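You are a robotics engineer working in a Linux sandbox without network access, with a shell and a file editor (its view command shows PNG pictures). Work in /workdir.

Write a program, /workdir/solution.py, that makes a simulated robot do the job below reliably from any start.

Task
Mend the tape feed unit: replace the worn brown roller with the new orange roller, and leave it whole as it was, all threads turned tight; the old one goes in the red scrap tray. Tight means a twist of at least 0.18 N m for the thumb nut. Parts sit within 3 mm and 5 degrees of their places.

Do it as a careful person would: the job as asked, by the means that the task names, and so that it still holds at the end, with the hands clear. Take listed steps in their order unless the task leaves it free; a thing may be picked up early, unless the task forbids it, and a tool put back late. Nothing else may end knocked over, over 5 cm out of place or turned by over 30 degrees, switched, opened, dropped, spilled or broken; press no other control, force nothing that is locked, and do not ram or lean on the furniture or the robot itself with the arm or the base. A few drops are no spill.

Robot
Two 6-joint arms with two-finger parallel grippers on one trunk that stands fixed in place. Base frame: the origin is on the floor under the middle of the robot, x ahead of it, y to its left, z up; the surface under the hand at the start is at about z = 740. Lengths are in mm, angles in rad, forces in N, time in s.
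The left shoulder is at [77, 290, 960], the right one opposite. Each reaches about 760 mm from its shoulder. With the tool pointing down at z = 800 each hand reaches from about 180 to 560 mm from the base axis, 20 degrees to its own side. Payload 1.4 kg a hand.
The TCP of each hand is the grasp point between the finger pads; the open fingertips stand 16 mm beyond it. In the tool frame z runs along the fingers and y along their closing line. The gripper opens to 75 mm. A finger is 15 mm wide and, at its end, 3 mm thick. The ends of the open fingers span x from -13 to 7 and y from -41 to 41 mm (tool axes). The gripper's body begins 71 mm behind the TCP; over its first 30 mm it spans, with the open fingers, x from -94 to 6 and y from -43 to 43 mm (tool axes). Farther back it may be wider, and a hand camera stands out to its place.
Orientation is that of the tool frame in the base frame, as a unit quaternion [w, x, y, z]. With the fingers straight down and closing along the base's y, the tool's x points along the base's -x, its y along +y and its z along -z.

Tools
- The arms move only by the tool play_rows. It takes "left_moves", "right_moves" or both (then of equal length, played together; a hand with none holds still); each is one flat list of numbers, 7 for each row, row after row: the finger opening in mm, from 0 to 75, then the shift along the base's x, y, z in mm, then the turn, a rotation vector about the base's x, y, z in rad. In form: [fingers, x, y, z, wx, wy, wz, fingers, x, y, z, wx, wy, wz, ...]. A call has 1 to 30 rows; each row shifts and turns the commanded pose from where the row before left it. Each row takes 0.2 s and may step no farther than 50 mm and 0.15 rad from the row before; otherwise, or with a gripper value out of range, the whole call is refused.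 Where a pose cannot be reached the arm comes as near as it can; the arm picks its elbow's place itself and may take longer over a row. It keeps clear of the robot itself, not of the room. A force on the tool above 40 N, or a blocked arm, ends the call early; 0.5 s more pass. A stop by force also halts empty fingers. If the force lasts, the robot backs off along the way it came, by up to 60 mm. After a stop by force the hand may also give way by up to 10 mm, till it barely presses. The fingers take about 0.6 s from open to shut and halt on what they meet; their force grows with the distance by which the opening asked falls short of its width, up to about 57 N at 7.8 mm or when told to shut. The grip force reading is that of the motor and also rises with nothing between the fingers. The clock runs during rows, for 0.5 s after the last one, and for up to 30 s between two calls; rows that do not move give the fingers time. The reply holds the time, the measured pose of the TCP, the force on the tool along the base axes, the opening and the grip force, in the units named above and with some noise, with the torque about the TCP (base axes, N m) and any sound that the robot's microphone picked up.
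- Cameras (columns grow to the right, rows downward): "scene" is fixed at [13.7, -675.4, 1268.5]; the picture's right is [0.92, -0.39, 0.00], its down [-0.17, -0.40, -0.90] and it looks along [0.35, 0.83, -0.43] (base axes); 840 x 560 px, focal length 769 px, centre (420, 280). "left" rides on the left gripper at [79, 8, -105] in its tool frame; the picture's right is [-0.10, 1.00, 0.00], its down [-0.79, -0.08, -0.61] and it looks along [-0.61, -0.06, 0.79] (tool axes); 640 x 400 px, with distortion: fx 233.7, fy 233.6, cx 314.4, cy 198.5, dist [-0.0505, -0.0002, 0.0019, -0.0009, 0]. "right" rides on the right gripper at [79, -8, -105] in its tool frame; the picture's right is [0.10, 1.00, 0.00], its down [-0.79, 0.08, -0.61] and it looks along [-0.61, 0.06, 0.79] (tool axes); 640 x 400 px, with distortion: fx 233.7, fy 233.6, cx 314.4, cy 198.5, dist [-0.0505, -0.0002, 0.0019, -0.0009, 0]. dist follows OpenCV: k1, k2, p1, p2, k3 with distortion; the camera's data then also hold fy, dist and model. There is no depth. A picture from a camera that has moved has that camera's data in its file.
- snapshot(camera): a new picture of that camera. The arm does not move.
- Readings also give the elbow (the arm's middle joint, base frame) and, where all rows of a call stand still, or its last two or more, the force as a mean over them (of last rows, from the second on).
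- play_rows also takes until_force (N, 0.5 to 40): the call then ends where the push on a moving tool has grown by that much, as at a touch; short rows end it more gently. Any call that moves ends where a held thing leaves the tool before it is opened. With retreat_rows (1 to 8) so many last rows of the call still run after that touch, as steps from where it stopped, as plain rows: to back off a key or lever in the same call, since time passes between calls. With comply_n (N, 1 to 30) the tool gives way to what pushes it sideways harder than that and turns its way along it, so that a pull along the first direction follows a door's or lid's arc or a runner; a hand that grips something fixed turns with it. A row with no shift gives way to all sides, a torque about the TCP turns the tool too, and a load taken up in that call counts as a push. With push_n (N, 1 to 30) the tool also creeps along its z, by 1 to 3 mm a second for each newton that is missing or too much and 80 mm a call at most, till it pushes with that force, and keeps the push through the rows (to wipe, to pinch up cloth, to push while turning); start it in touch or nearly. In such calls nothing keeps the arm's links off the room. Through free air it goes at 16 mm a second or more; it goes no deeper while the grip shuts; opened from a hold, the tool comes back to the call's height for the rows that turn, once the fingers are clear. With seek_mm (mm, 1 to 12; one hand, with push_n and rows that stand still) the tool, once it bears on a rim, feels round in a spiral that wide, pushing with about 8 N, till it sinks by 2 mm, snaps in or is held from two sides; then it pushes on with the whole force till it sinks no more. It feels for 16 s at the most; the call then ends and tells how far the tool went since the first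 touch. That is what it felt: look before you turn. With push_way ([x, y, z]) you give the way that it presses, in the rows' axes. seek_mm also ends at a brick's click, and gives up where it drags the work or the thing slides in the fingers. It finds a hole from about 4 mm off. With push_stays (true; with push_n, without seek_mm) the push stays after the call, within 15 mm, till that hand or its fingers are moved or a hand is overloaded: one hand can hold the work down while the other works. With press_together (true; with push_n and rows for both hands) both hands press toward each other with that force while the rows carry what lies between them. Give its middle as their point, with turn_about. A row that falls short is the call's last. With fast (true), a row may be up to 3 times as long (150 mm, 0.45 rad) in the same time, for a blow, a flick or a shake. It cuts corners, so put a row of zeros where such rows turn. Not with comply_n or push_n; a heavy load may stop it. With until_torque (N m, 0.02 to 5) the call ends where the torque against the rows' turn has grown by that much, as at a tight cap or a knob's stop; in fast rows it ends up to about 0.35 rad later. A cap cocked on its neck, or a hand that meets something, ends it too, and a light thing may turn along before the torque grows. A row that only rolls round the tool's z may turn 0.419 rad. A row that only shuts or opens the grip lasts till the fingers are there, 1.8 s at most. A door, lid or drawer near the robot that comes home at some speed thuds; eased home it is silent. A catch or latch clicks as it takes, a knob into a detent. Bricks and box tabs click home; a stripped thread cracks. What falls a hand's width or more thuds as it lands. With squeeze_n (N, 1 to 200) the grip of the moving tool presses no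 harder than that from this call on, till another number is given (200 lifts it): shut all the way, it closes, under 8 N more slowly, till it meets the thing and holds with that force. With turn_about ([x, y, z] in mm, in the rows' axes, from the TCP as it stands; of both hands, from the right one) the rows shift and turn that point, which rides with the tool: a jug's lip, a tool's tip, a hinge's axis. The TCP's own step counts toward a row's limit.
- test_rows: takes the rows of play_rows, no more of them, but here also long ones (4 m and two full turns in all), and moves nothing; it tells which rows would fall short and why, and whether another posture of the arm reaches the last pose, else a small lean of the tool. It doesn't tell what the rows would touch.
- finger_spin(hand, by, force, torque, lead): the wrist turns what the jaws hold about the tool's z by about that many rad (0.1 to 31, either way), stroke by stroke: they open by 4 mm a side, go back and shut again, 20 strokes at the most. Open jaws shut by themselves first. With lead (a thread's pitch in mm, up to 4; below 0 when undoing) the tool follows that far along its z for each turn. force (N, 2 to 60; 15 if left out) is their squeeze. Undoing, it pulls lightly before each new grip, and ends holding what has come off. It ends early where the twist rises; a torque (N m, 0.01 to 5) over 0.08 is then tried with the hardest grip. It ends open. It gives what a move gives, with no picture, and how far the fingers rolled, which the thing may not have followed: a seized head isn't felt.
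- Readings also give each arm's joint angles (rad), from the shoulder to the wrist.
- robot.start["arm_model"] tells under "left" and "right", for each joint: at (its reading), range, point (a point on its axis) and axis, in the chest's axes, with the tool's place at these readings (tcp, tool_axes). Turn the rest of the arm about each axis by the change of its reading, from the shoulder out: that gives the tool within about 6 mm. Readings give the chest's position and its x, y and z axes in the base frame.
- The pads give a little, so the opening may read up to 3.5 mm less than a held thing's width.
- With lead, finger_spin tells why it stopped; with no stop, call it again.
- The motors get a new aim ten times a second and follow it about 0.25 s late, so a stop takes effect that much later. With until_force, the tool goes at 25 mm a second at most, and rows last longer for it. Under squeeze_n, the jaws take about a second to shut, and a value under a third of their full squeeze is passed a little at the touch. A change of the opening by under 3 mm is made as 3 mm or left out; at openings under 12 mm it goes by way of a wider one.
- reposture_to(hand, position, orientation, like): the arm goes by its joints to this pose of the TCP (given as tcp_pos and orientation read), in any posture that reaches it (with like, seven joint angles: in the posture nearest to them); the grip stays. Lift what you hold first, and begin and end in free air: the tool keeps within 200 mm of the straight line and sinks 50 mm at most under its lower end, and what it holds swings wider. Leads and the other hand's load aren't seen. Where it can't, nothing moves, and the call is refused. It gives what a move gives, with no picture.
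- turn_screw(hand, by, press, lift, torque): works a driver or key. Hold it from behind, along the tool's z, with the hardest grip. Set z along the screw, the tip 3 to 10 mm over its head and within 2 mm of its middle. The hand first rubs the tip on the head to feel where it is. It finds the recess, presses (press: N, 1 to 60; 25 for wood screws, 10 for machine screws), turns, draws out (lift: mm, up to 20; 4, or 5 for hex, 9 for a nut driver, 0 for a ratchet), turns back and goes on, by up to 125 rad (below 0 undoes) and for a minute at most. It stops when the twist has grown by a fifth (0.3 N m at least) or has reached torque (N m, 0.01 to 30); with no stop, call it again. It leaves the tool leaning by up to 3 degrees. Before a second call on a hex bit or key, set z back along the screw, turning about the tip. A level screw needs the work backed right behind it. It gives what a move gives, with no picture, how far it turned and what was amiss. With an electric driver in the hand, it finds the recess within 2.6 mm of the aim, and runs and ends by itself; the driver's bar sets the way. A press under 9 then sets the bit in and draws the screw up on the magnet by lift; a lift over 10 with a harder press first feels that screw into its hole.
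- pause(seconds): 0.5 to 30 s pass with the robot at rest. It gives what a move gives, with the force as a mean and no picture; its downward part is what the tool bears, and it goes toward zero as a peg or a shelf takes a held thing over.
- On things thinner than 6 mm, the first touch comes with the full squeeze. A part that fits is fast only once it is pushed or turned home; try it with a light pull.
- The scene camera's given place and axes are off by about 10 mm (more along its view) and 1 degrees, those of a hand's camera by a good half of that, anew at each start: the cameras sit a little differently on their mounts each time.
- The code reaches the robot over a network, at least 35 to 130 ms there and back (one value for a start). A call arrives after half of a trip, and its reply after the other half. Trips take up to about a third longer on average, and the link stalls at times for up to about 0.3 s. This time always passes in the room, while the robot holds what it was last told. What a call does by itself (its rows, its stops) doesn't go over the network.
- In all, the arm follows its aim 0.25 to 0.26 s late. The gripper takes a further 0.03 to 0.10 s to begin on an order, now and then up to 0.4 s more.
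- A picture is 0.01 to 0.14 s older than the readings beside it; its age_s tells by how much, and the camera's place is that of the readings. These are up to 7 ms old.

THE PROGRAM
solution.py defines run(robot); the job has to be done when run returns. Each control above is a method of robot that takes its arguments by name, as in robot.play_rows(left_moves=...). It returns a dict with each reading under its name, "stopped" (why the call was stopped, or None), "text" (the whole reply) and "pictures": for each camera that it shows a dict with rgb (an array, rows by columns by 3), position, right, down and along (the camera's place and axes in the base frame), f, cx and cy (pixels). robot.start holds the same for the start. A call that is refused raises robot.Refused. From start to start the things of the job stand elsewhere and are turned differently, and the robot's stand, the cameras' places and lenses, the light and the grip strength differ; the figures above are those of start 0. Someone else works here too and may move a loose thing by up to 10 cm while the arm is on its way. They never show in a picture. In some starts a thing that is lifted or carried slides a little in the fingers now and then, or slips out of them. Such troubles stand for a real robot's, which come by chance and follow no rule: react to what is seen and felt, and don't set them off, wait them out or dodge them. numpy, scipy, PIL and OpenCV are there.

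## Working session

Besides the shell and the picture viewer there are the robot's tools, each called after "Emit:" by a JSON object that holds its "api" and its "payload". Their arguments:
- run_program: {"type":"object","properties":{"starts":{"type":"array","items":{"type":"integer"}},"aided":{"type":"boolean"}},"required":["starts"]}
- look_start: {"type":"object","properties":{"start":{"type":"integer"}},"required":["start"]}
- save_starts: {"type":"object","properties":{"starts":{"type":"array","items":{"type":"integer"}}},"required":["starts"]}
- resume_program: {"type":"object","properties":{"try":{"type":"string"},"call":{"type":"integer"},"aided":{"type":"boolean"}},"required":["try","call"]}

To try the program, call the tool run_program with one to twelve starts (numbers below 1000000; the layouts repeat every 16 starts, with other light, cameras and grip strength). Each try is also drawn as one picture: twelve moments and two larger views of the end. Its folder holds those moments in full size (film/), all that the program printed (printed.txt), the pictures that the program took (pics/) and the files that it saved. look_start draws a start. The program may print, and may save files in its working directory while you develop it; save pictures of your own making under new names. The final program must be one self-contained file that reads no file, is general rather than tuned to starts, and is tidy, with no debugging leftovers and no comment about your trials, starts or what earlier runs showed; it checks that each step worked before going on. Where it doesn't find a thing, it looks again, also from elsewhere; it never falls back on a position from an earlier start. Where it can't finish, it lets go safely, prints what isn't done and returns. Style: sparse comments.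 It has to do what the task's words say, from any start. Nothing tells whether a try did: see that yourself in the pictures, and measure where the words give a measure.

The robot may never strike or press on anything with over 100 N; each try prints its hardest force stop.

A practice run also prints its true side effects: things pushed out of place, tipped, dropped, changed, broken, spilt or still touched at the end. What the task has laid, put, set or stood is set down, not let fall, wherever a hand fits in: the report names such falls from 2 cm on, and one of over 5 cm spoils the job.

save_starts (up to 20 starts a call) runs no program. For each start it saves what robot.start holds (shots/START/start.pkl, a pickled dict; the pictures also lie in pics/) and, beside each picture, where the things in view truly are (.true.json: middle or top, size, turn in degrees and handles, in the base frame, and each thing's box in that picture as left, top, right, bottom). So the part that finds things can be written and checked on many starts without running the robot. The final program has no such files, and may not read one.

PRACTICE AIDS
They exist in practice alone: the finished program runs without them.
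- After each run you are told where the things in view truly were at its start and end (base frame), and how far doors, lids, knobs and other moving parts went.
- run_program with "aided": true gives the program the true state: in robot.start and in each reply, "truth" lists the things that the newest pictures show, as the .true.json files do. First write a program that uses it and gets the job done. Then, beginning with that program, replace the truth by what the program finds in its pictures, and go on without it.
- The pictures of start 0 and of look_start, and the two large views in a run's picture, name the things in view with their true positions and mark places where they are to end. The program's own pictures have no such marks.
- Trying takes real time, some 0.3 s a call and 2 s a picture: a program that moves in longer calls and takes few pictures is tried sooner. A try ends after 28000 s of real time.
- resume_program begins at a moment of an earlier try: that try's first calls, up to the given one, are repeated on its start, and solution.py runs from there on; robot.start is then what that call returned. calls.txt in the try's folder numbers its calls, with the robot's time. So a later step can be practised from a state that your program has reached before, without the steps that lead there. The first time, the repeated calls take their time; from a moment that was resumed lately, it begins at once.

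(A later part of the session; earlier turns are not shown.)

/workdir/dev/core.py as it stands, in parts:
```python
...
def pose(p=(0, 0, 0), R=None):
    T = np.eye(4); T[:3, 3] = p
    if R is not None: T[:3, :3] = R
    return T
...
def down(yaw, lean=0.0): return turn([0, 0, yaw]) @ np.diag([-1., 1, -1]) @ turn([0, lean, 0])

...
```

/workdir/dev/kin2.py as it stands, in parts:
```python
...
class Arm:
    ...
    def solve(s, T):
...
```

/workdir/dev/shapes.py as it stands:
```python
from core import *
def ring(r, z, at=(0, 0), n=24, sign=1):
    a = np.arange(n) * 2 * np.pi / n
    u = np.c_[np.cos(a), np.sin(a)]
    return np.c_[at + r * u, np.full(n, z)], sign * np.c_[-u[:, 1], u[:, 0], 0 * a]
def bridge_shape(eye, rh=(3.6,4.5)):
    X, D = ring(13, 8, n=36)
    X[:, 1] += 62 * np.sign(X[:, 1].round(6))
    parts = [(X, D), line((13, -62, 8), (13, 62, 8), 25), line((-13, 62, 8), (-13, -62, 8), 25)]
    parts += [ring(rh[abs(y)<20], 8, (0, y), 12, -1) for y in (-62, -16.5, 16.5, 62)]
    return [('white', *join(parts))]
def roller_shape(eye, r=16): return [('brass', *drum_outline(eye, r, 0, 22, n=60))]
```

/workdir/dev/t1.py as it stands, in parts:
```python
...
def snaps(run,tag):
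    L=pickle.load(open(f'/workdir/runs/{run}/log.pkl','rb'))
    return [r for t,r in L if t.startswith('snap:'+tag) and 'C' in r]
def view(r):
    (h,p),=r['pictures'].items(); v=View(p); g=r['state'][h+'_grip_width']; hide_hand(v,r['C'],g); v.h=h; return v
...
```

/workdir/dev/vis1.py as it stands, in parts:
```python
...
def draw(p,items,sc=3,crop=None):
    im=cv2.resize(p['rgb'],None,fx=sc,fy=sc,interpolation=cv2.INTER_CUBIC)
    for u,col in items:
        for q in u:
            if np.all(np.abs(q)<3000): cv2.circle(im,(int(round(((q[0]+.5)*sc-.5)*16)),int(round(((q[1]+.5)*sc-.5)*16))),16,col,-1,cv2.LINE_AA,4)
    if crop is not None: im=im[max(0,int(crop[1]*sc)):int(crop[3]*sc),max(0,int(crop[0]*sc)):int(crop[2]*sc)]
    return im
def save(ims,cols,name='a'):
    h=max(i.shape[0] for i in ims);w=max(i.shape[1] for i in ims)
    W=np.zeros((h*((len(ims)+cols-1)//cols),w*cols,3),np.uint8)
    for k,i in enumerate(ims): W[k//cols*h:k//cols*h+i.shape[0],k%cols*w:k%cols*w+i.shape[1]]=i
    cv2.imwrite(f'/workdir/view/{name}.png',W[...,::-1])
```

View /workdir/view/a.png

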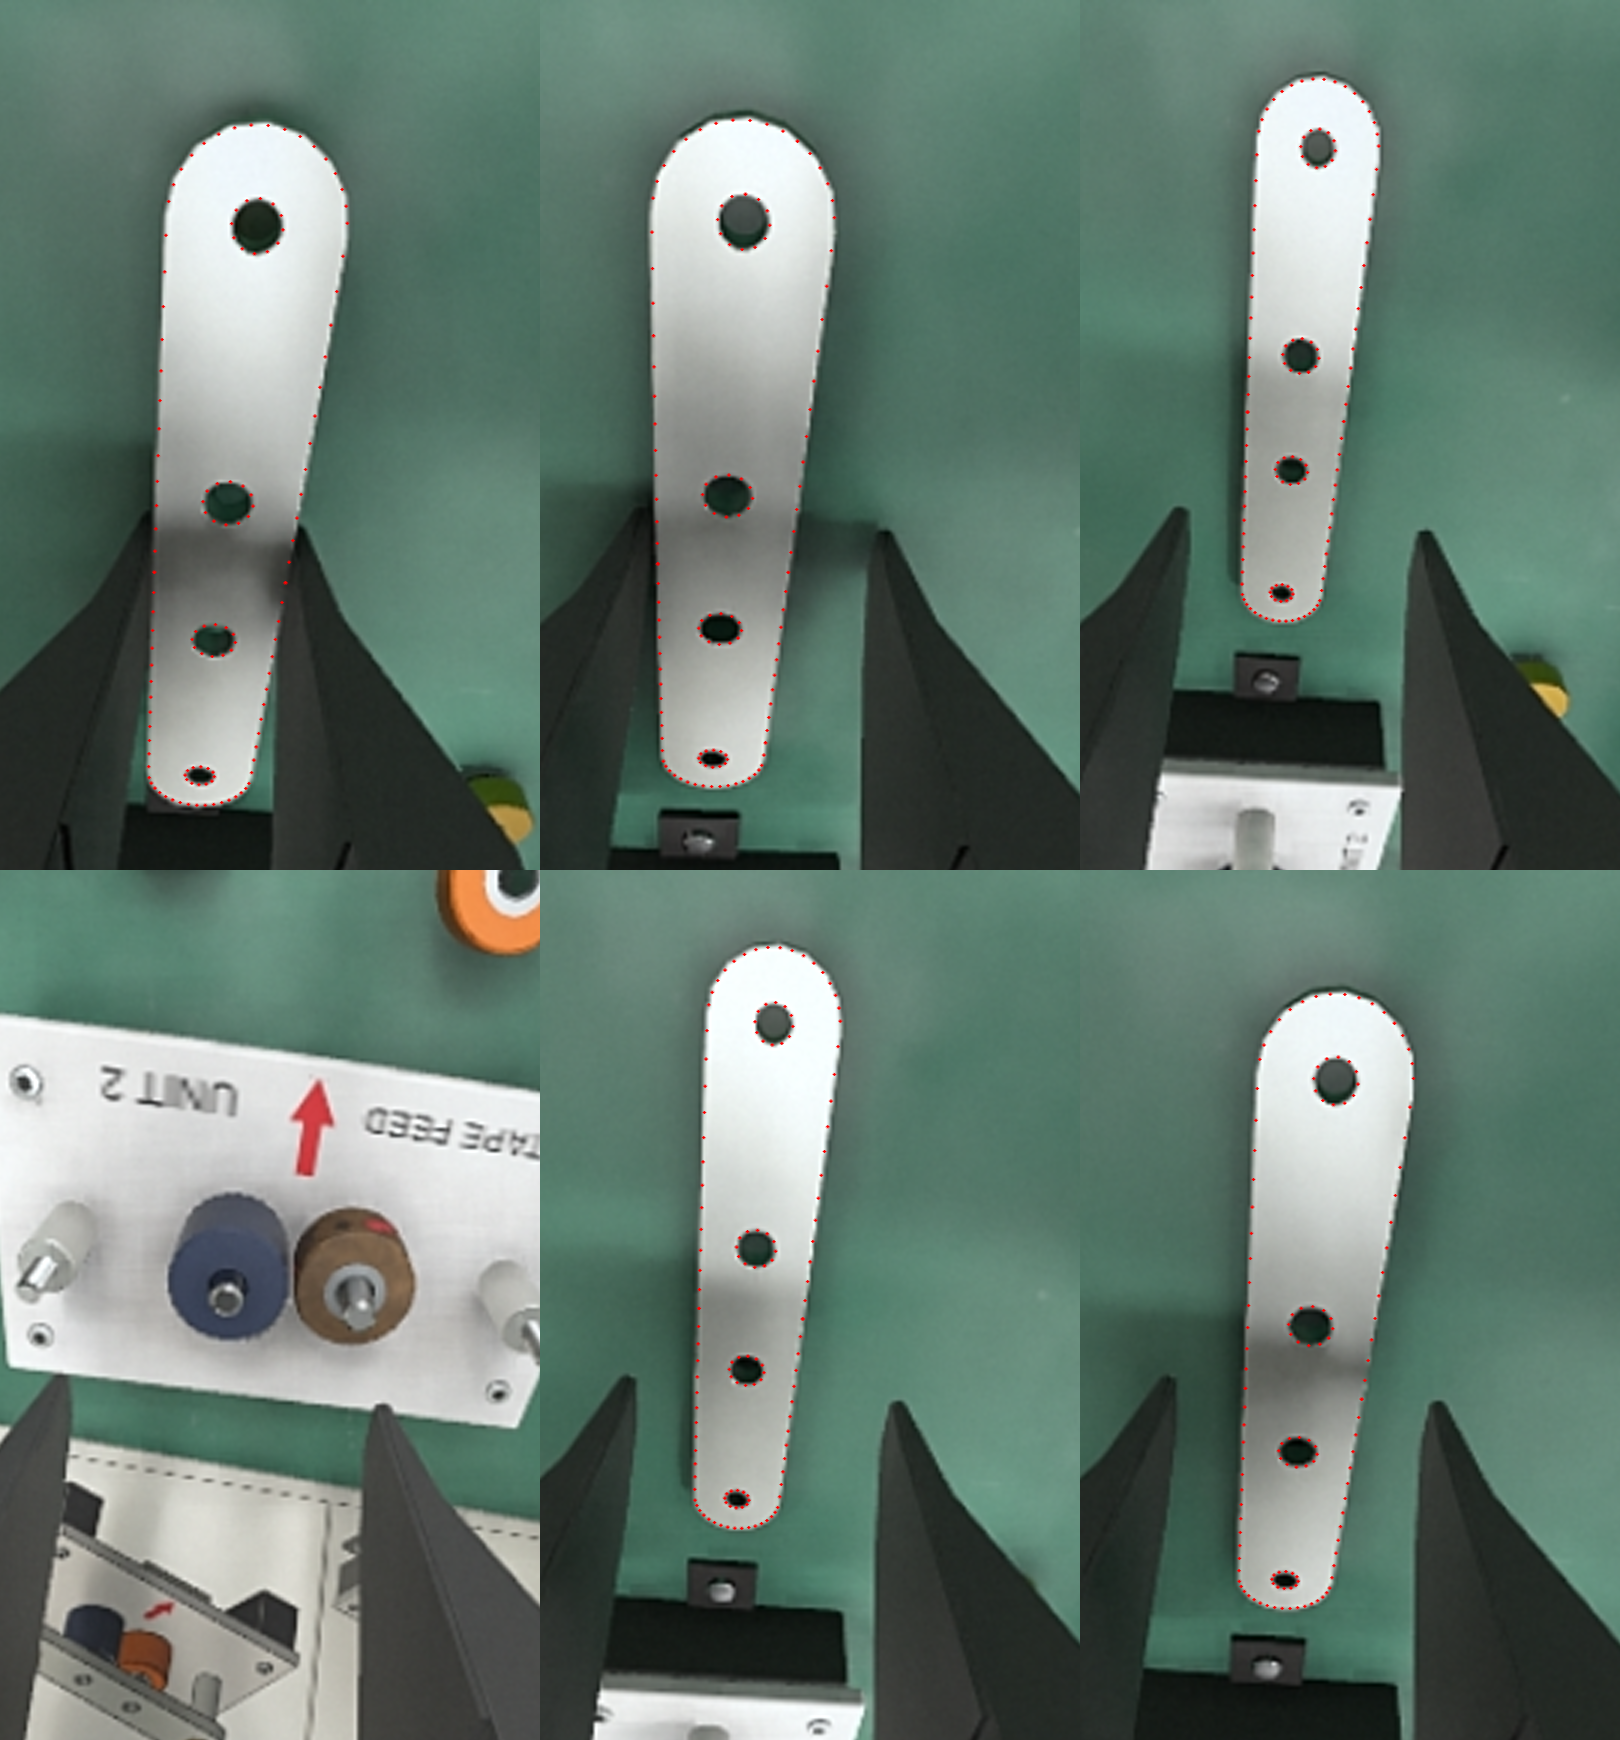

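```bash
cd /workdir/dev; cat > t5.py <<'E'
from kin2 import *
d=pickle.load(open('/workdir/shots/0/start.pkl','rb')); A={h:Arm(d,h) for h in('left','right')}
rad=np.radians; PAD=np.array([-1,0,11.])
def grip(p,y,l):
    R=down(y,l); return pose(np.array(p)-R@PAD,R)
ys=np.arange(-180,181,5)
def best(ok):
    b=(0,0,0);i=0
    while i<len(ok):
        if ok[i]:
            j=i
            while j+1<len(ok) and ok[j+1]: j+=1
            b=max(b,(ys[j]-ys[i],ys[i],ys[j])); i=j
        i+=1
    return b[1:]
LAY=[(367,-37,273,4),(467,13,363,-53),(367,63,226,15),(367,-87,237,-138),(367,13,284,-74),(417,-37,352,-196),(417,13,370,-294),(417,-87,366,-224),(467,-137,453,-289),(467,-87,427,-425),(367,63,215,18)]
for lean in (0,-10,-15,-20):
  print('LEAN',lean)
  for ux,uy,ox,oy in LAY:
    sp=lambda x,y,zs,m=.06:{h[0]:best(np.all([A[h].solve(np.array([grip((x,y,z),rad(a),rad(lean)) for a in ys]))[1]>m for z in zs],0)) for h in A}
    mg=lambda y,zs:{h[0]:round(min(A[h].solve(np.array([grip((ux,y,z),rad(a),rad(lean)) for z in zs]))[1]),2) for h,a in (('left',-90),('right',90))}
    print((ux,uy),'A',sp(ux,uy-62,(829,850)),'B',sp(ux,uy+62,(829,850)),'br',mg(uy,(814,850)),'ro',mg(uy+16.5,(791,850)),'tray',sp(ux+50,uy+300,(755,800))['l'],'or',sp(ox,oy,(751,800)))
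E
python3 t5.py | tr -d "'" | sed 's/, /,/g;s/: /:/g'
```

```text
LEAN 0
(367,-37) A {l:(30,65),r:(-85,150)} B {l:(-160,75),r:(-70,165)} br {l:0.24,r:0.45} ro {l:0.3,r:0.42} tray (-125,110) or {l:(-170,65),r:(-65,175)}
(467,13) A {l:(0,0),r:(75,150)} B {l:(-145,90),r:(0,0)} br {l:-1.0,r:-1.0} ro {l:0.03,r:-1.0} tray (-115,120) or {l:(-165,70),r:(-80,155)}
(367,63) A {l:(-160,75),r:(-75,160)} B {l:(-150,90),r:(165,170)} br {l:0.5,r:0.09} ro {l:0.52,r:-1.0} tray (-110,130) or {l:(-180,60),r:(-55,180)}
(367,-87) A {l:(0,0),r:(-90,145)} B {l:(-165,70),r:(-75,160)} br {l:-1.0,r:0.53} ro {l:-0.0,r:0.51} tray (-130,105) or {l:(-180,50),r:(-80,165)}
(367,13) A {l:(-165,70),r:(-80,155)} B {l:(-155,80),r:(105,165)} br {l:0.4,r:0.33} ro {l:0.44,r:0.27} tray (-115,120) or {l:(-175,60),r:(-75,165)}
(417,-37) A {l:(0,0),r:(-90,145)} B {l:(-155,80),r:(95,160)} br {l:-1.0,r:0.33} ro {l:0.09,r:0.28} tray (-125,110) or {l:(0,0),r:(-100,140)}
(417,13) A {l:(35,70),r:(-80,150)} B {l:(-150,85),r:(150,165)} br {l:0.25,r:0.14} ro {l:0.31,r:-0.03} tray (-115,120) or {l:(0,0),r:(-120,120)}
(417,-87) A {l:(0,0),r:(-95,140)} B {l:(10,75),r:(-80,155)} br {l:-1.0,r:0.43} ro {l:-1.0,r:0.4} tray (-130,105) or {l:(0,0),r:(-105,135)}
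(467,-137) A {l:(0,0),r:(-105,130)} B {l:(0,0),r:(-90,145)} br {l:-1.0,r:0.38} ro {l:-1.0,r:0.35} tray (-135,100) or {l:(0,0),r:(-115,120)}
(467,-87) A {l:(0,0),r:(-95,140)} B {l:(70,80),r:(-85,-30)} br {l:-1.0,r:0.28} ro {l:-1.0,r:0.24} tray (-130,105) or {l:(0,0),r:(-135,100)}
(367,63) A {l:(-160,75),r:(-75,160)} B {l:(-150,90),r:(165,170)} br {l:0.5,r:0.09} ro {l:0.52,r:-1.0} tray (-110,130) or {l:(-180,60),r:(-55,180)}
LEAN -10
(367,-37) A {l:(-160,55),r:(-80,145)} B {l:(-155,70),r:(-65,160)} br {l:0.5,r:0.63} ro {l:0.54,r:0.61} tray (-120,105) or {l:(-170,60),r:(-60,170)}
(467,13) A {l:(0,0),r:(-80,145)} B {l:(-140,85),r:(0,0)} br {l:0.28,r:0.13} ro {l:0.33,r:-1.0} tray (-110,115) or {l:(-160,65),r:(-75,150)}
(367,63) A {l:(-155,70),r:(-70,160)} B {l:(-145,85),r:(0,0)} br {l:0.66,r:0.43} ro {l:0.67,r:0.37} tray (-105,125) or {l:(-175,55),r:(-50,175)}
(367,-87) A {l:(0,0),r:(-85,140)} B {l:(-160,65),r:(-70,155)} br {l:0.34,r:0.68} ro {l:0.41,r:0.66} tray (-125,100) or {l:(-180,45),r:(-70,155)}
(367,13) A {l:(-160,65),r:(-75,155)} B {l:(-150,75),r:(-60,165)} br {l:0.6,r:0.55} ro {l:0.62,r:0.52} tray (-110,115) or {l:(-170,55),r:(-70,160)}
(417,-37) A {l:(0,0),r:(-85,145)} B {l:(-150,75),r:(-70,155)} br {l:0.34,r:0.52} ro {l:0.39,r:0.49} tray (-120,110) or {l:(0,0),r:(-95,135)}
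(417,13) A {l:(-155,70),r:(-80,150)} B {l:(-145,80),r:(0,0)} br {l:0.47,r:0.42} ro {l:0.5,r:0.37} tray (-110,115) or {l:(0,0),r:(-115,115)}
(417,-87) A {l:(0,0),r:(-90,135)} B {l:(-155,70),r:(-75,150)} br {l:-1.0,r:0.58} ro {l:0.13,r:0.56} tray (-125,100) or {l:(0,0),r:(-100,130)}
(467,-137) A {l:(0,0),r:(-100,125)} B {l:(0,0),r:(-85,140)} br {l:-1.0,r:0.49} ro {l:-1.0,r:0.48} tray (-130,95) or {l:(0,0),r:(-110,115)}
(467,-87) A {l:(0,0),r:(-95,135)} B {l:(0,0),r:(-80,145)} br {l:-1.0,r:0.44} ro {l:-1.0,r:0.42} tray (-125,100) or {l:(0,0),r:(-130,95)}
(367,63) A {l:(-155,70),r:(-70,160)} B {l:(-145,85),r:(0,0)} br {l:0.66,r:0.43} ro {l:0.67,r:0.37} tray (-105,125) or {l:(-175,50),r:(-50,175)}
LEAN -15
(367,-37) A {l:(-145,40),r:(-80,145)} B {l:(-155,70),r:(-65,155)} br {l:0.62,r:0.71} ro {l:0.65,r:0.7} tray (-115,105) or {l:(-165,55),r:(-55,165)}
(467,13) A {l:(-70,-10),r:(-80,140)} B {l:(-140,80),r:(0,0)} br {l:0.4,r:0.32} ro {l:0.44,r:0.24} tray (-110,110) or {l:(-160,60),r:(-70,150)}
(367,63) A {l:(-155,65),r:(-65,155)} B {l:(-140,80),r:(-10,120)} br {l:0.73,r:0.56} ro {l:0.74,r:0.52} tray (-100,120) or {l:(-170,50),r:(-50,175)}
(367,-87) A {l:(0,0),r:(-85,135)} B {l:(-155,65),r:(-70,155)} br {l:0.5,r:0.74} ro {l:0.55,r:0.74} tray (-125,95) or {l:(-180,45),r:(-70,155)}
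(367,13) A {l:(-160,60),r:(-70,150)} B {l:(-145,75),r:(-60,160)} br {l:0.69,r:0.66} ro {l:0.71,r:0.63} tray (-110,115) or {l:(-170,50),r:(-65,155)}
(417,-37) A {l:(-80,-15),r:(-80,140)} B {l:(-150,75),r:(-70,155)} br {l:0.48,r:0.6} ro {l:0.51,r:0.58} tray (-115,105) or {l:(0,0),r:(-90,130)}
(417,13) A {l:(-145,55),r:(-75,145)} B {l:(-145,80),r:(-30,120)} br {l:0.57,r:0.53} ro {l:0.59,r:0.49} tray (-110,115) or {l:(0,0),r:(-110,110)}
(417,-87) A {l:(0,0),r:(-90,135)} B {l:(-155,70),r:(-75,150)} br {l:0.26,r:0.64} ro {l:0.36,r:0.63} tray (-125,100) or {l:(0,0),r:(-95,125)}
(467,-137) A {l:(0,0),r:(-95,125)} B {l:(0,0),r:(-80,140)} br {l:-1.0,r:0.54} ro {l:-1.0,r:0.54} tray (-130,95) or {l:(0,0),r:(-110,110)}
(467,-87) A {l:(0,0),r:(-90,130)} B {l:(-110,30),r:(-75,140)} br {l:-1.0,r:0.51} ro {l:-1.0,r:0.5} tray (-120,100) or {l:(0,0),r:(-130,90)}
(367,63) A {l:(-155,65),r:(-65,155)} B {l:(-140,80),r:(-10,120)} br {l:0.73,r:0.56} ro {l:0.74,r:0.52} tray (-100,120) or {l:(-170,50),r:(-45,175)}
LEAN -20
(367,-37) A {l:(-145,40),r:(-75,140)} B {l:(-150,65),r:(-60,155)} br {l:0.73,r:0.8} ro {l:0.75,r:0.79} tray (-115,100) or {l:(-160,55),r:(-55,165)}
(467,13) A {l:(-100,20),r:(-75,140)} B {l:(-135,80),r:(10,75)} br {l:0.51,r:0.46} ro {l:0.53,r:0.41} tray (-105,110) or {l:(-160,60),r:(-70,145)}
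(367,63) A {l:(-155,65),r:(-65,155)} B {l:(-135,80),r:(-20,130)} br {l:0.81,r:0.69} ro {l:0.81,r:0.66} tray (-100,120) or {l:(-165,50),r:(-45,170)}
(367,-87) A {l:(-105,-5),r:(-80,135)} B {l:(-155,60),r:(-65,150)} br {l:0.64,r:0.81} ro {l:0.68,r:0.81} tray (-120,95) or {l:(-175,40),r:(-65,150)}
(367,13) A {l:(-155,60),r:(-70,145)} B {l:(-145,70),r:(-50,155)} br {l:0.78,r:0.76} ro {l:0.79,r:0.74} tray (-105,110) or {l:(-165,50),r:(-60,155)}
(417,-37) A {l:(-110,15),r:(-80,140)} B {l:(-145,70),r:(-60,145)} br {l:0.6,r:0.69} ro {l:0.63,r:0.67} tray (-115,105) or {l:(0,0),r:(-90,125)}
(417,13) A {l:(-135,50),r:(-75,145)} B {l:(-140,75),r:(-35,125)} br {l:0.67,r:0.64} ro {l:0.68,r:0.61} tray (-105,110) or {l:(0,0),r:(-105,110)}
(417,-87) A {l:(0,0),r:(-85,130)} B {l:(-145,60),r:(-70,145)} br {l:0.46,r:0.71} ro {l:0.52,r:0.71} tray (-120,95) or {l:(0,0),r:(-95,120)}
(467,-137) A {l:(0,0),r:(-95,120)} B {l:(-75,-10),r:(-80,135)} br {l:-1.0,r:0.59} ro {l:-1.0,r:0.59} tray (-125,90) or {l:(0,0),r:(-105,110)}
(467,-87) A {l:(0,0),r:(-90,130)} B {l:(-115,40),r:(-65,135)} br {l:-1.0,r:0.58} ro {l:-1.0,r:0.57} tray (-120,100) or {l:(0,0),r:(-125,90)}
(367,63) A {l:(-155,65),r:(-65,155)} B {l:(-135,80),r:(-20,130)} br {l:0.81,r:0.69} ro {l:0.81,r:0.66} tray (-100,120) or {l:(-170,45),r:(-45,170)}
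```

```bash
cd /workdir/dev; cat > t6.py <<'E'
from t1 import *
ims=[vis1.draw(view(r).pic,[],1) for r in snaps('011_start0','tray')]
for s in (1,2,5,7,12):
    ims.append(pickle.load(open(f'/workdir/shots/{s}/start.pkl','rb'))['pictures']['left']['rgb'])
vis1.save(ims,3)
E
python3 t6.py
```

```text
(no output)
```

View /workdir/view/a.png

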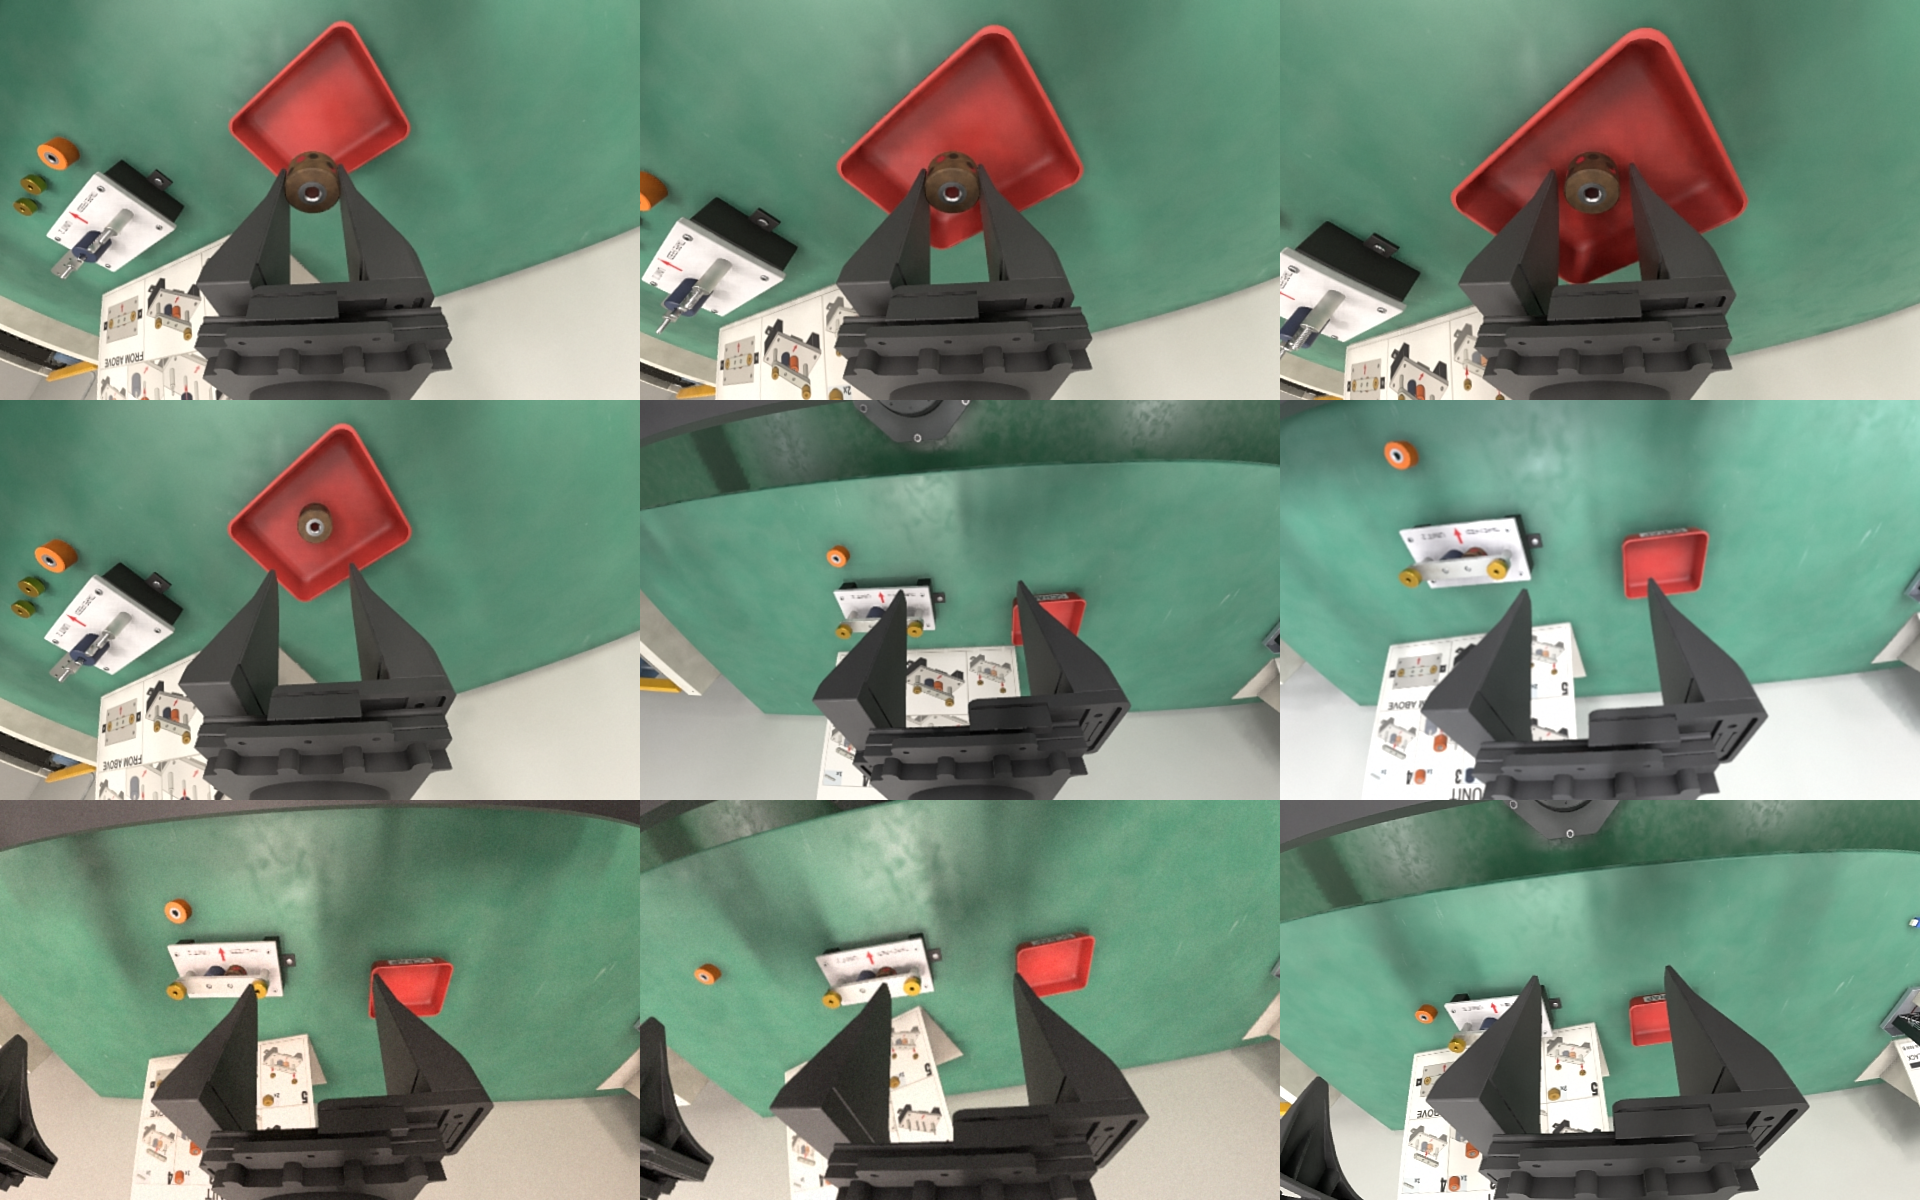

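```bash
cd /workdir; python3 - <<'E'
import pickle,glob
S=set()
for f in glob.glob('runs/*/log.pkl'):
    for t,r in pickle.load(open(f,'rb')):
        if isinstance(r,dict):
            if r.get('stopped'): S.add(r['stopped'][:200])
            for k in r:
                if not k.startswith(('left_','right_','chest')) and k not in('text','time','stopped','pictures','truth','state','C','W','unit'): S.add('KEY '+k[:150]+' = '+str(r[k])[:150])
for s in sorted(S): print(s)
E
head -5 runs/016_start0/calls.txt | cut -c1-300; tail -30 runs/014_start0/printed.txt | cut -c1-220
```

```text
KEY fingers rolled = -0.925
KEY fingers rolled = 0.0
KEY left hand out of reach, approached as far as the arm can = row 5 (row 5: joint 4 at its end (1 is at the shoulder); short by 16.0 mm and 0.14 rad)
KEY left hand out of reach, approached as far as the arm can = row 6 (row 6: joint 4 at its end (1 is at the shoulder); short by 5.0 mm and 0.122 rad)
KEY left joints allow a turn about the tool's z of = [0.0, -1.222]
KEY left joints allow a turn about the tool's z of = [0.524, -3.84]
KEY left joints allow a turn about the tool's z of = [0.873, -3.316]
KEY left joints allow a turn about the tool's z of = [1.222, -2.793]
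KEY left joints allow a turn about the tool's z of = [1.222, -2.967]
KEY left joints allow a turn about the tool's z of = [1.396, -2.793]
KEY left joints allow a turn about the tool's z of = [1.396, 0.0]
KEY left joints allow a turn about the tool's z of = [1.571, -2.443]
KEY left joints allow a turn about the tool's z of = [1.745, -2.269]
KEY left joints allow a turn about the tool's z of = [1.745, -2.443]
KEY left joints allow a turn about the tool's z of = [1.745, -2.618]
KEY left joints allow a turn about the tool's z of = [2.094, -2.094]
KEY left joints allow a turn about the tool's z of = [2.269, -1.92]
KEY left joints allow a turn about the tool's z of = [2.443, -1.745]
KEY left joints allow a turn about the tool's z of = [2.793, -1.222]
KEY left joints allow a turn about the tool's z of = [2.967, -1.047]
KEY left joints allow a turn about the tool's z of = [2.967, -1.222]
KEY left joints allow a turn about the tool's z of = [3.491, -0.698]
KEY left joints allow a turn about the tool's z of = [4.014, -0.175]
KEY right hand out of reach, approached as far as the arm can = row 1 (row 1: joint 4 at its end (1 is at the shoulder); short by 26.0 mm and 0.052 rad)
KEY right hand out of reach, approached as far as the arm can = row 3 (row 3: joint 4 at its end (1 is at the shoulder); short by 12.0 mm and 0.017 rad)
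KEY right hand out of reach, approached as far as the arm can = row 3 (row 3: the arm would meet the other arm; short by 18.0 mm and 0.0 rad)
KEY right hand out of reach, approached as far as the arm can = row 7 (row 7: joint 4 at its end (1 is at the shoulder); short by 2.0 mm and 0.07 rad)
KEY right joints allow a turn about the tool's z of = [0.0, -1.396]
KEY right joints allow a turn about the tool's z of = [0.0, -1.571]
KEY right joints allow a turn about the tool's z of = [0.349, -3.665]
KEY right joints allow a turn about the tool's z of = [0.349, -3.84]
KEY right joints allow a turn about the tool's z of = [0.524, -3.665]
KEY right joints allow a turn about the tool's z of = [0.698, -3.491]
KEY right joints allow a turn about the tool's z of = [0.873, -3.142]
KEY right joints allow a turn about the tool's z of = [0.873, -3.316]
KEY right joints allow a turn about the tool's z of = [1.047, -3.142]
KEY right joints allow a turn about the tool's z of = [1.222, -2.094]
KEY right joints allow a turn about the tool's z of = [1.222, -2.269]
KEY right joints allow a turn about the tool's z of = [1.222, -2.443]
KEY right joints allow a turn about the tool's z of = [1.222, -2.793]
KEY right joints allow a turn about the tool's z of = [1.222, -2.967]
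KEY right joints allow a turn about the tool's z of = [1.396, -0.175]
KEY right joints allow a turn about the tool's z of = [1.396, -2.269]
KEY right joints allow a turn about the tool's z of = [1.396, -2.443]
KEY right joints allow a turn about the tool's z of = [1.396, -2.618]
KEY right joints allow a turn about the tool's z of = [1.396, -2.793]
KEY right joints allow a turn about the tool's z of = [1.571, -2.618]
KEY right joints allow a turn about the tool's z of = [1.745, -2.269]
KEY right joints allow a turn about the tool's z of = [1.745, -2.443]
KEY right joints allow a turn about the tool's z of = [1.92, -2.094]
KEY right joints allow a turn about the tool's z of = [1.92, -2.269]
KEY right joints allow a turn about the tool's z of = [2.094, -2.094]
KEY right joints allow a turn about the tool's z of = [2.269, -1.92]
KEY right joints allow a turn about the tool's z of = [2.443, -1.745]
KEY right joints allow a turn about the tool's z of = [2.618, -1.396]
KEY right joints allow a turn about the tool's z of = [2.618, -1.571]
KEY right joints allow a turn about the tool's z of = [2.618, -1.745]
KEY right joints allow a turn about the tool's z of = [2.793, -1.222]
KEY right joints allow a turn about the tool's z of = [2.793, -1.396]
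KEY right joints allow a turn about the tool's z of = [2.967, -1.222]
KEY right joints allow a turn about the tool's z of = [2.967, 0.0]
KEY right joints allow a turn about the tool's z of = [3.142, -1.047]
KEY right joints allow a turn about the tool's z of = [3.142, -1.222]
KEY right joints allow a turn about the tool's z of = [3.316, -0.873]
KEY right joints allow a turn about the tool's z of = [3.491, -0.524]
KEY right joints allow a turn about the tool's z of = [3.491, -0.698]
KEY right joints allow a turn about the tool's z of = [3.665, -0.524]
KEY right joints allow a turn about the tool's z of = [3.84, -0.349]
KEY right joints allow a turn about the tool's z of = [3.84, -0.524]
KEY stopped in row 1 (right hand) = the force on the tool passed its limit at 54 N (the readings are from after the stop); the commanded pose is now the measured one
KEY stopped in row 5 (right hand) = the force on the tool passed its limit at 46 N (the readings are from after the stop); the commanded pose is now the measured one
KEY stopped in row 6 (right hand) = the held thing left the tool; the commanded pose is now the measured one
KEY stops so far = 1, the hardest at 54 N
KEY stops so far = 2, the hardest at 50 N
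KEY stops so far = 2, the hardest at 54 N
KEY strokes = 0
KEY strokes = 2
KEY taken = 
KEY the left tool went since the first touch = [1.3, -0.2, 0.4]
stopped in row 1 (right hand): the force on the tool passed its limit at 54 N (the readings are from after the stop); the commanded pose is now the measured one
stopped in row 5 (right hand): the force on the tool passed its limit at 46 N (the readings are from after the stop); the commanded pose is now the measured one
stopped in row 6 (right hand): the held thing left the tool; the commanded pose is now the measured one
the grip shut on nothing
the jaws are shut, and hold nothing
1 2.8 s play_rows
2 4.2 s play_rows
3 4.3 s snapshot
4 8.1 s play_rows
5 8.2 s snapshot
 t 331.5 p [ 269.85 -139.57  756.99] err [ 1.19 -0.63  0.29] [-0.13 -0.11  0.11] F [-0.5, -1.3, 1.7] [-0.04, 0.01, 0.01] g 44.9 0.1  
  spot 0.92 1.0 [-1.5   2.32 -0.56 -0.2  -0.61 -0.   -0.05] [ 267.19 -135.62  737.07]
shut t 333.5 p [ 269.75 -140.09  756.18] err [ 1.09 -1.13 -0.51] [-0.13 -0.27  0.1 ] F [-0.07, -0.3, 0.57] [0.02, 0.02, -0.01] g 24.8 33.8  
  look nshut 0.77 0.54 0.18 [-9.47  2.36  8.01  3.76 -0.93  3.01  0.33] [0.95 0.28 0.89 0.37 0.33 0.39 0.23] dp [ 1.99  1.53 -5.76] [-3.86  0.87 -3.37] tcp [ 269.75 -140.09  756.18]
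 t 335.1 p [ 267.93 -141.27  867.21] err [-0.71 -2.33 -0.51] [-0.29 -0.13  0.43] F [1.7, -1.0, -3.3] [0.03, -0.03, 0.05] g 24.8 33.9  
 t 336.7 p [366.42 -99.43 865.06] err [-0.62 -0.39  0.11] [ 0.28 -0.36 -0.23] F [-4.8, -2.7, -1.5] [0.04, -0.04, -0.02] g 24.8 33.6  
  look nheld 0.96 0.76 0.17 [-2.09  0.1   1.34 -0.05  3.1   1.69 -0.09] [0.38 0.3  0.27 0.16 0.2  0.06 0.1 ] dp [ 6.3  -6.75 -2.35] [-1.36  2.6  -1.57] tcp [ 367.77 -101.12  866.29]
 t 337.7 p [366.18 -99.92 855.36] err [-0.83 -0.93  0.36] [0.23 0.22 0.3 ] F [-1.1, -0.1, 1.2] [0.0, 0.06, 0.07] g 24.8 34.1  
  look nheld 0.98 0.79 0.15 [-2.47 -0.13 -0.34  0.05  0.16 -0.19 -0.14] [0.32 0.24 0.25 0.14 0.19 0.06 0.1 ] dp [ 8.03 -8.99 -2.6 ] [-1.26  2.74 -1.76] tcp [ 367.49 -102.01  854.99]
     thumb nut [([365.0, -98.0, 845.0], -135.0, 2), ([267.0, -80.0, 748.0], 176.0, 0)]
inhand {'match': 1.0, 'seen': 0.6, 'rms': 0.07, 'x': array([-4.81,  0.27,  1.76, -0.32,  0.17, -0.  , -0.03]), 'sd': array([0.62, 0.21, 0.68, 1.06, 1.04, 1.15, 0.1 ])} [-6.81  0.27 20.76] [-0.32  0.17 -0.  ]
true inhand [-4.56 -0.3  18.03]
 t 338.6 p [ 369.19 -103.11  854.7 ] err [-1.08  0.53 -0.72] [ 0.49  0.41 -0.13] F [-2.8, -2.0, -0.9] [0.06, -0.01, -0.02] g 24.8 34.0  
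 t 339.8 p [ 368.99 -102.81  848.21] err [-1.28  0.83 -0.22] [0.39 0.46 0.02] F [0.2, -0.4, 1.0] [0.01, 0.06, -0.02] g 24.8 33.7  
  look align 0.91 0.81 0.15 [ 1.62  0.46  0.7   0.1  -0.22  0.11 -0.04] [0.3  0.21 0.24 0.14 0.18 0.05 0.1 ] dp [ 7.32 -6.92 -2.04] [-1.49  2.69 -1.66] tcp [ 368.44 -101.22  848.92]
   align err [-1.83  2.44  0.  ]
 t 340.7 p [ 370.63 -103.61  853.44] err [-0.9   0.88 -2.01] [ 0.01  0.36 -0.3 ] F [0.0, 0.5, -2.8] [0.04, -0.05, -0.07] g 24.8 34.0  
 t 341.9 p [ 370.63 -103.62  848.73] err [-0.9   0.88  0.29] [ 0.11  0.31 -0.3 ] F [-0.4, 0.1, 1.7] [0.01, 0.03, -0.02] g 24.8 33.9  
  look align 0.91 0.83 0.15 [ 0.05 -0.13  0.34  0.05  0.18  0.19  0.14] [0.29 0.23 0.24 0.14 0.18 0.05 0.1 ] dp [ 7.39 -7.31 -1.56] [-1.38  2.83 -1.46] tcp [ 370.5  -103.65  849.07]
   align err [0.23 0.01 0.  ]
     thumb nut [([368.0, -100.0, 838.0], -136.0, 2), ([267.0, -80.0, 748.0], 176.0, 0)]
down t 343.6 p [ 370.   -103.74  843.19] err [-1.53  0.74 -0.27] [ 0.37  0.57 -0.29] F [-0.71, 0.22, 1.91] [0.01, 0.12, -0.02] g 24.4 32.8  
  look ndown 0.97 0.91 0.14 [ 0.39  0.18 -0.06  0.15 -0.13  0.01  0.21] [0.26 0.2  0.23 0.13 0.17 0.05 0.09] dp [ 7.41 -6.45 -1.72] [-1.57  2.88 -1.45] tcp [ 369.92 -103.32  843.13]
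     thumb nut [([367.0, -99.0, 832.0], -131.0, 0), ([267.0, -80.0, 748.0], 176.0, 0)]
down t 345.2 p [ 369.82 -103.31  842.64] err [-1.71  1.17  2.17] [ 0.26  0.62 -0.29] F [0.95, 2.08, 8.13] [0.05, 0.21, -0.03] g 24.4 32.3  
  look ndown 0.97 0.91 0.16 [-0.06  0.12  0.39 -0.1   0.05  0.    0.2 ] [0.25 0.2  0.23 0.13 0.17 0.05 0.09] dp [ 7.43 -6.66 -1.29] [-1.47  2.83 -1.44] tcp [ 369.96 -103.29  843.03]
     thumb nut [([367.0, -99.0, 832.0], -131.0, 0), ([267.0, -80.0, 748.0], 176.0, 0)]
down t 346.7 p [ 369.66 -103.7   842.21] err [-1.87  0.79  4.76] [ 0.16  0.41 -0.14] F [1.03, 3.07, 13.31] [0.03, 0.29, -0.05] g 24.4 32.6  
  look ndown 0.98 0.91 0.16 [ 0.16  0.46  0.87 -0.    0.07 -0.12  0.21] [0.26 0.2  0.23 0.13 0.17 0.05 0.1 ] dp [ 7.88 -6.34 -0.37] [-1.42  2.87 -1.56] tcp [ 369.96 -103.31  843.08]
     thumb nut [([367.0, -99.0, 832.0], -131.0, 0), ([267.0, -80.0, 748.0], 176.0, 0)]
```

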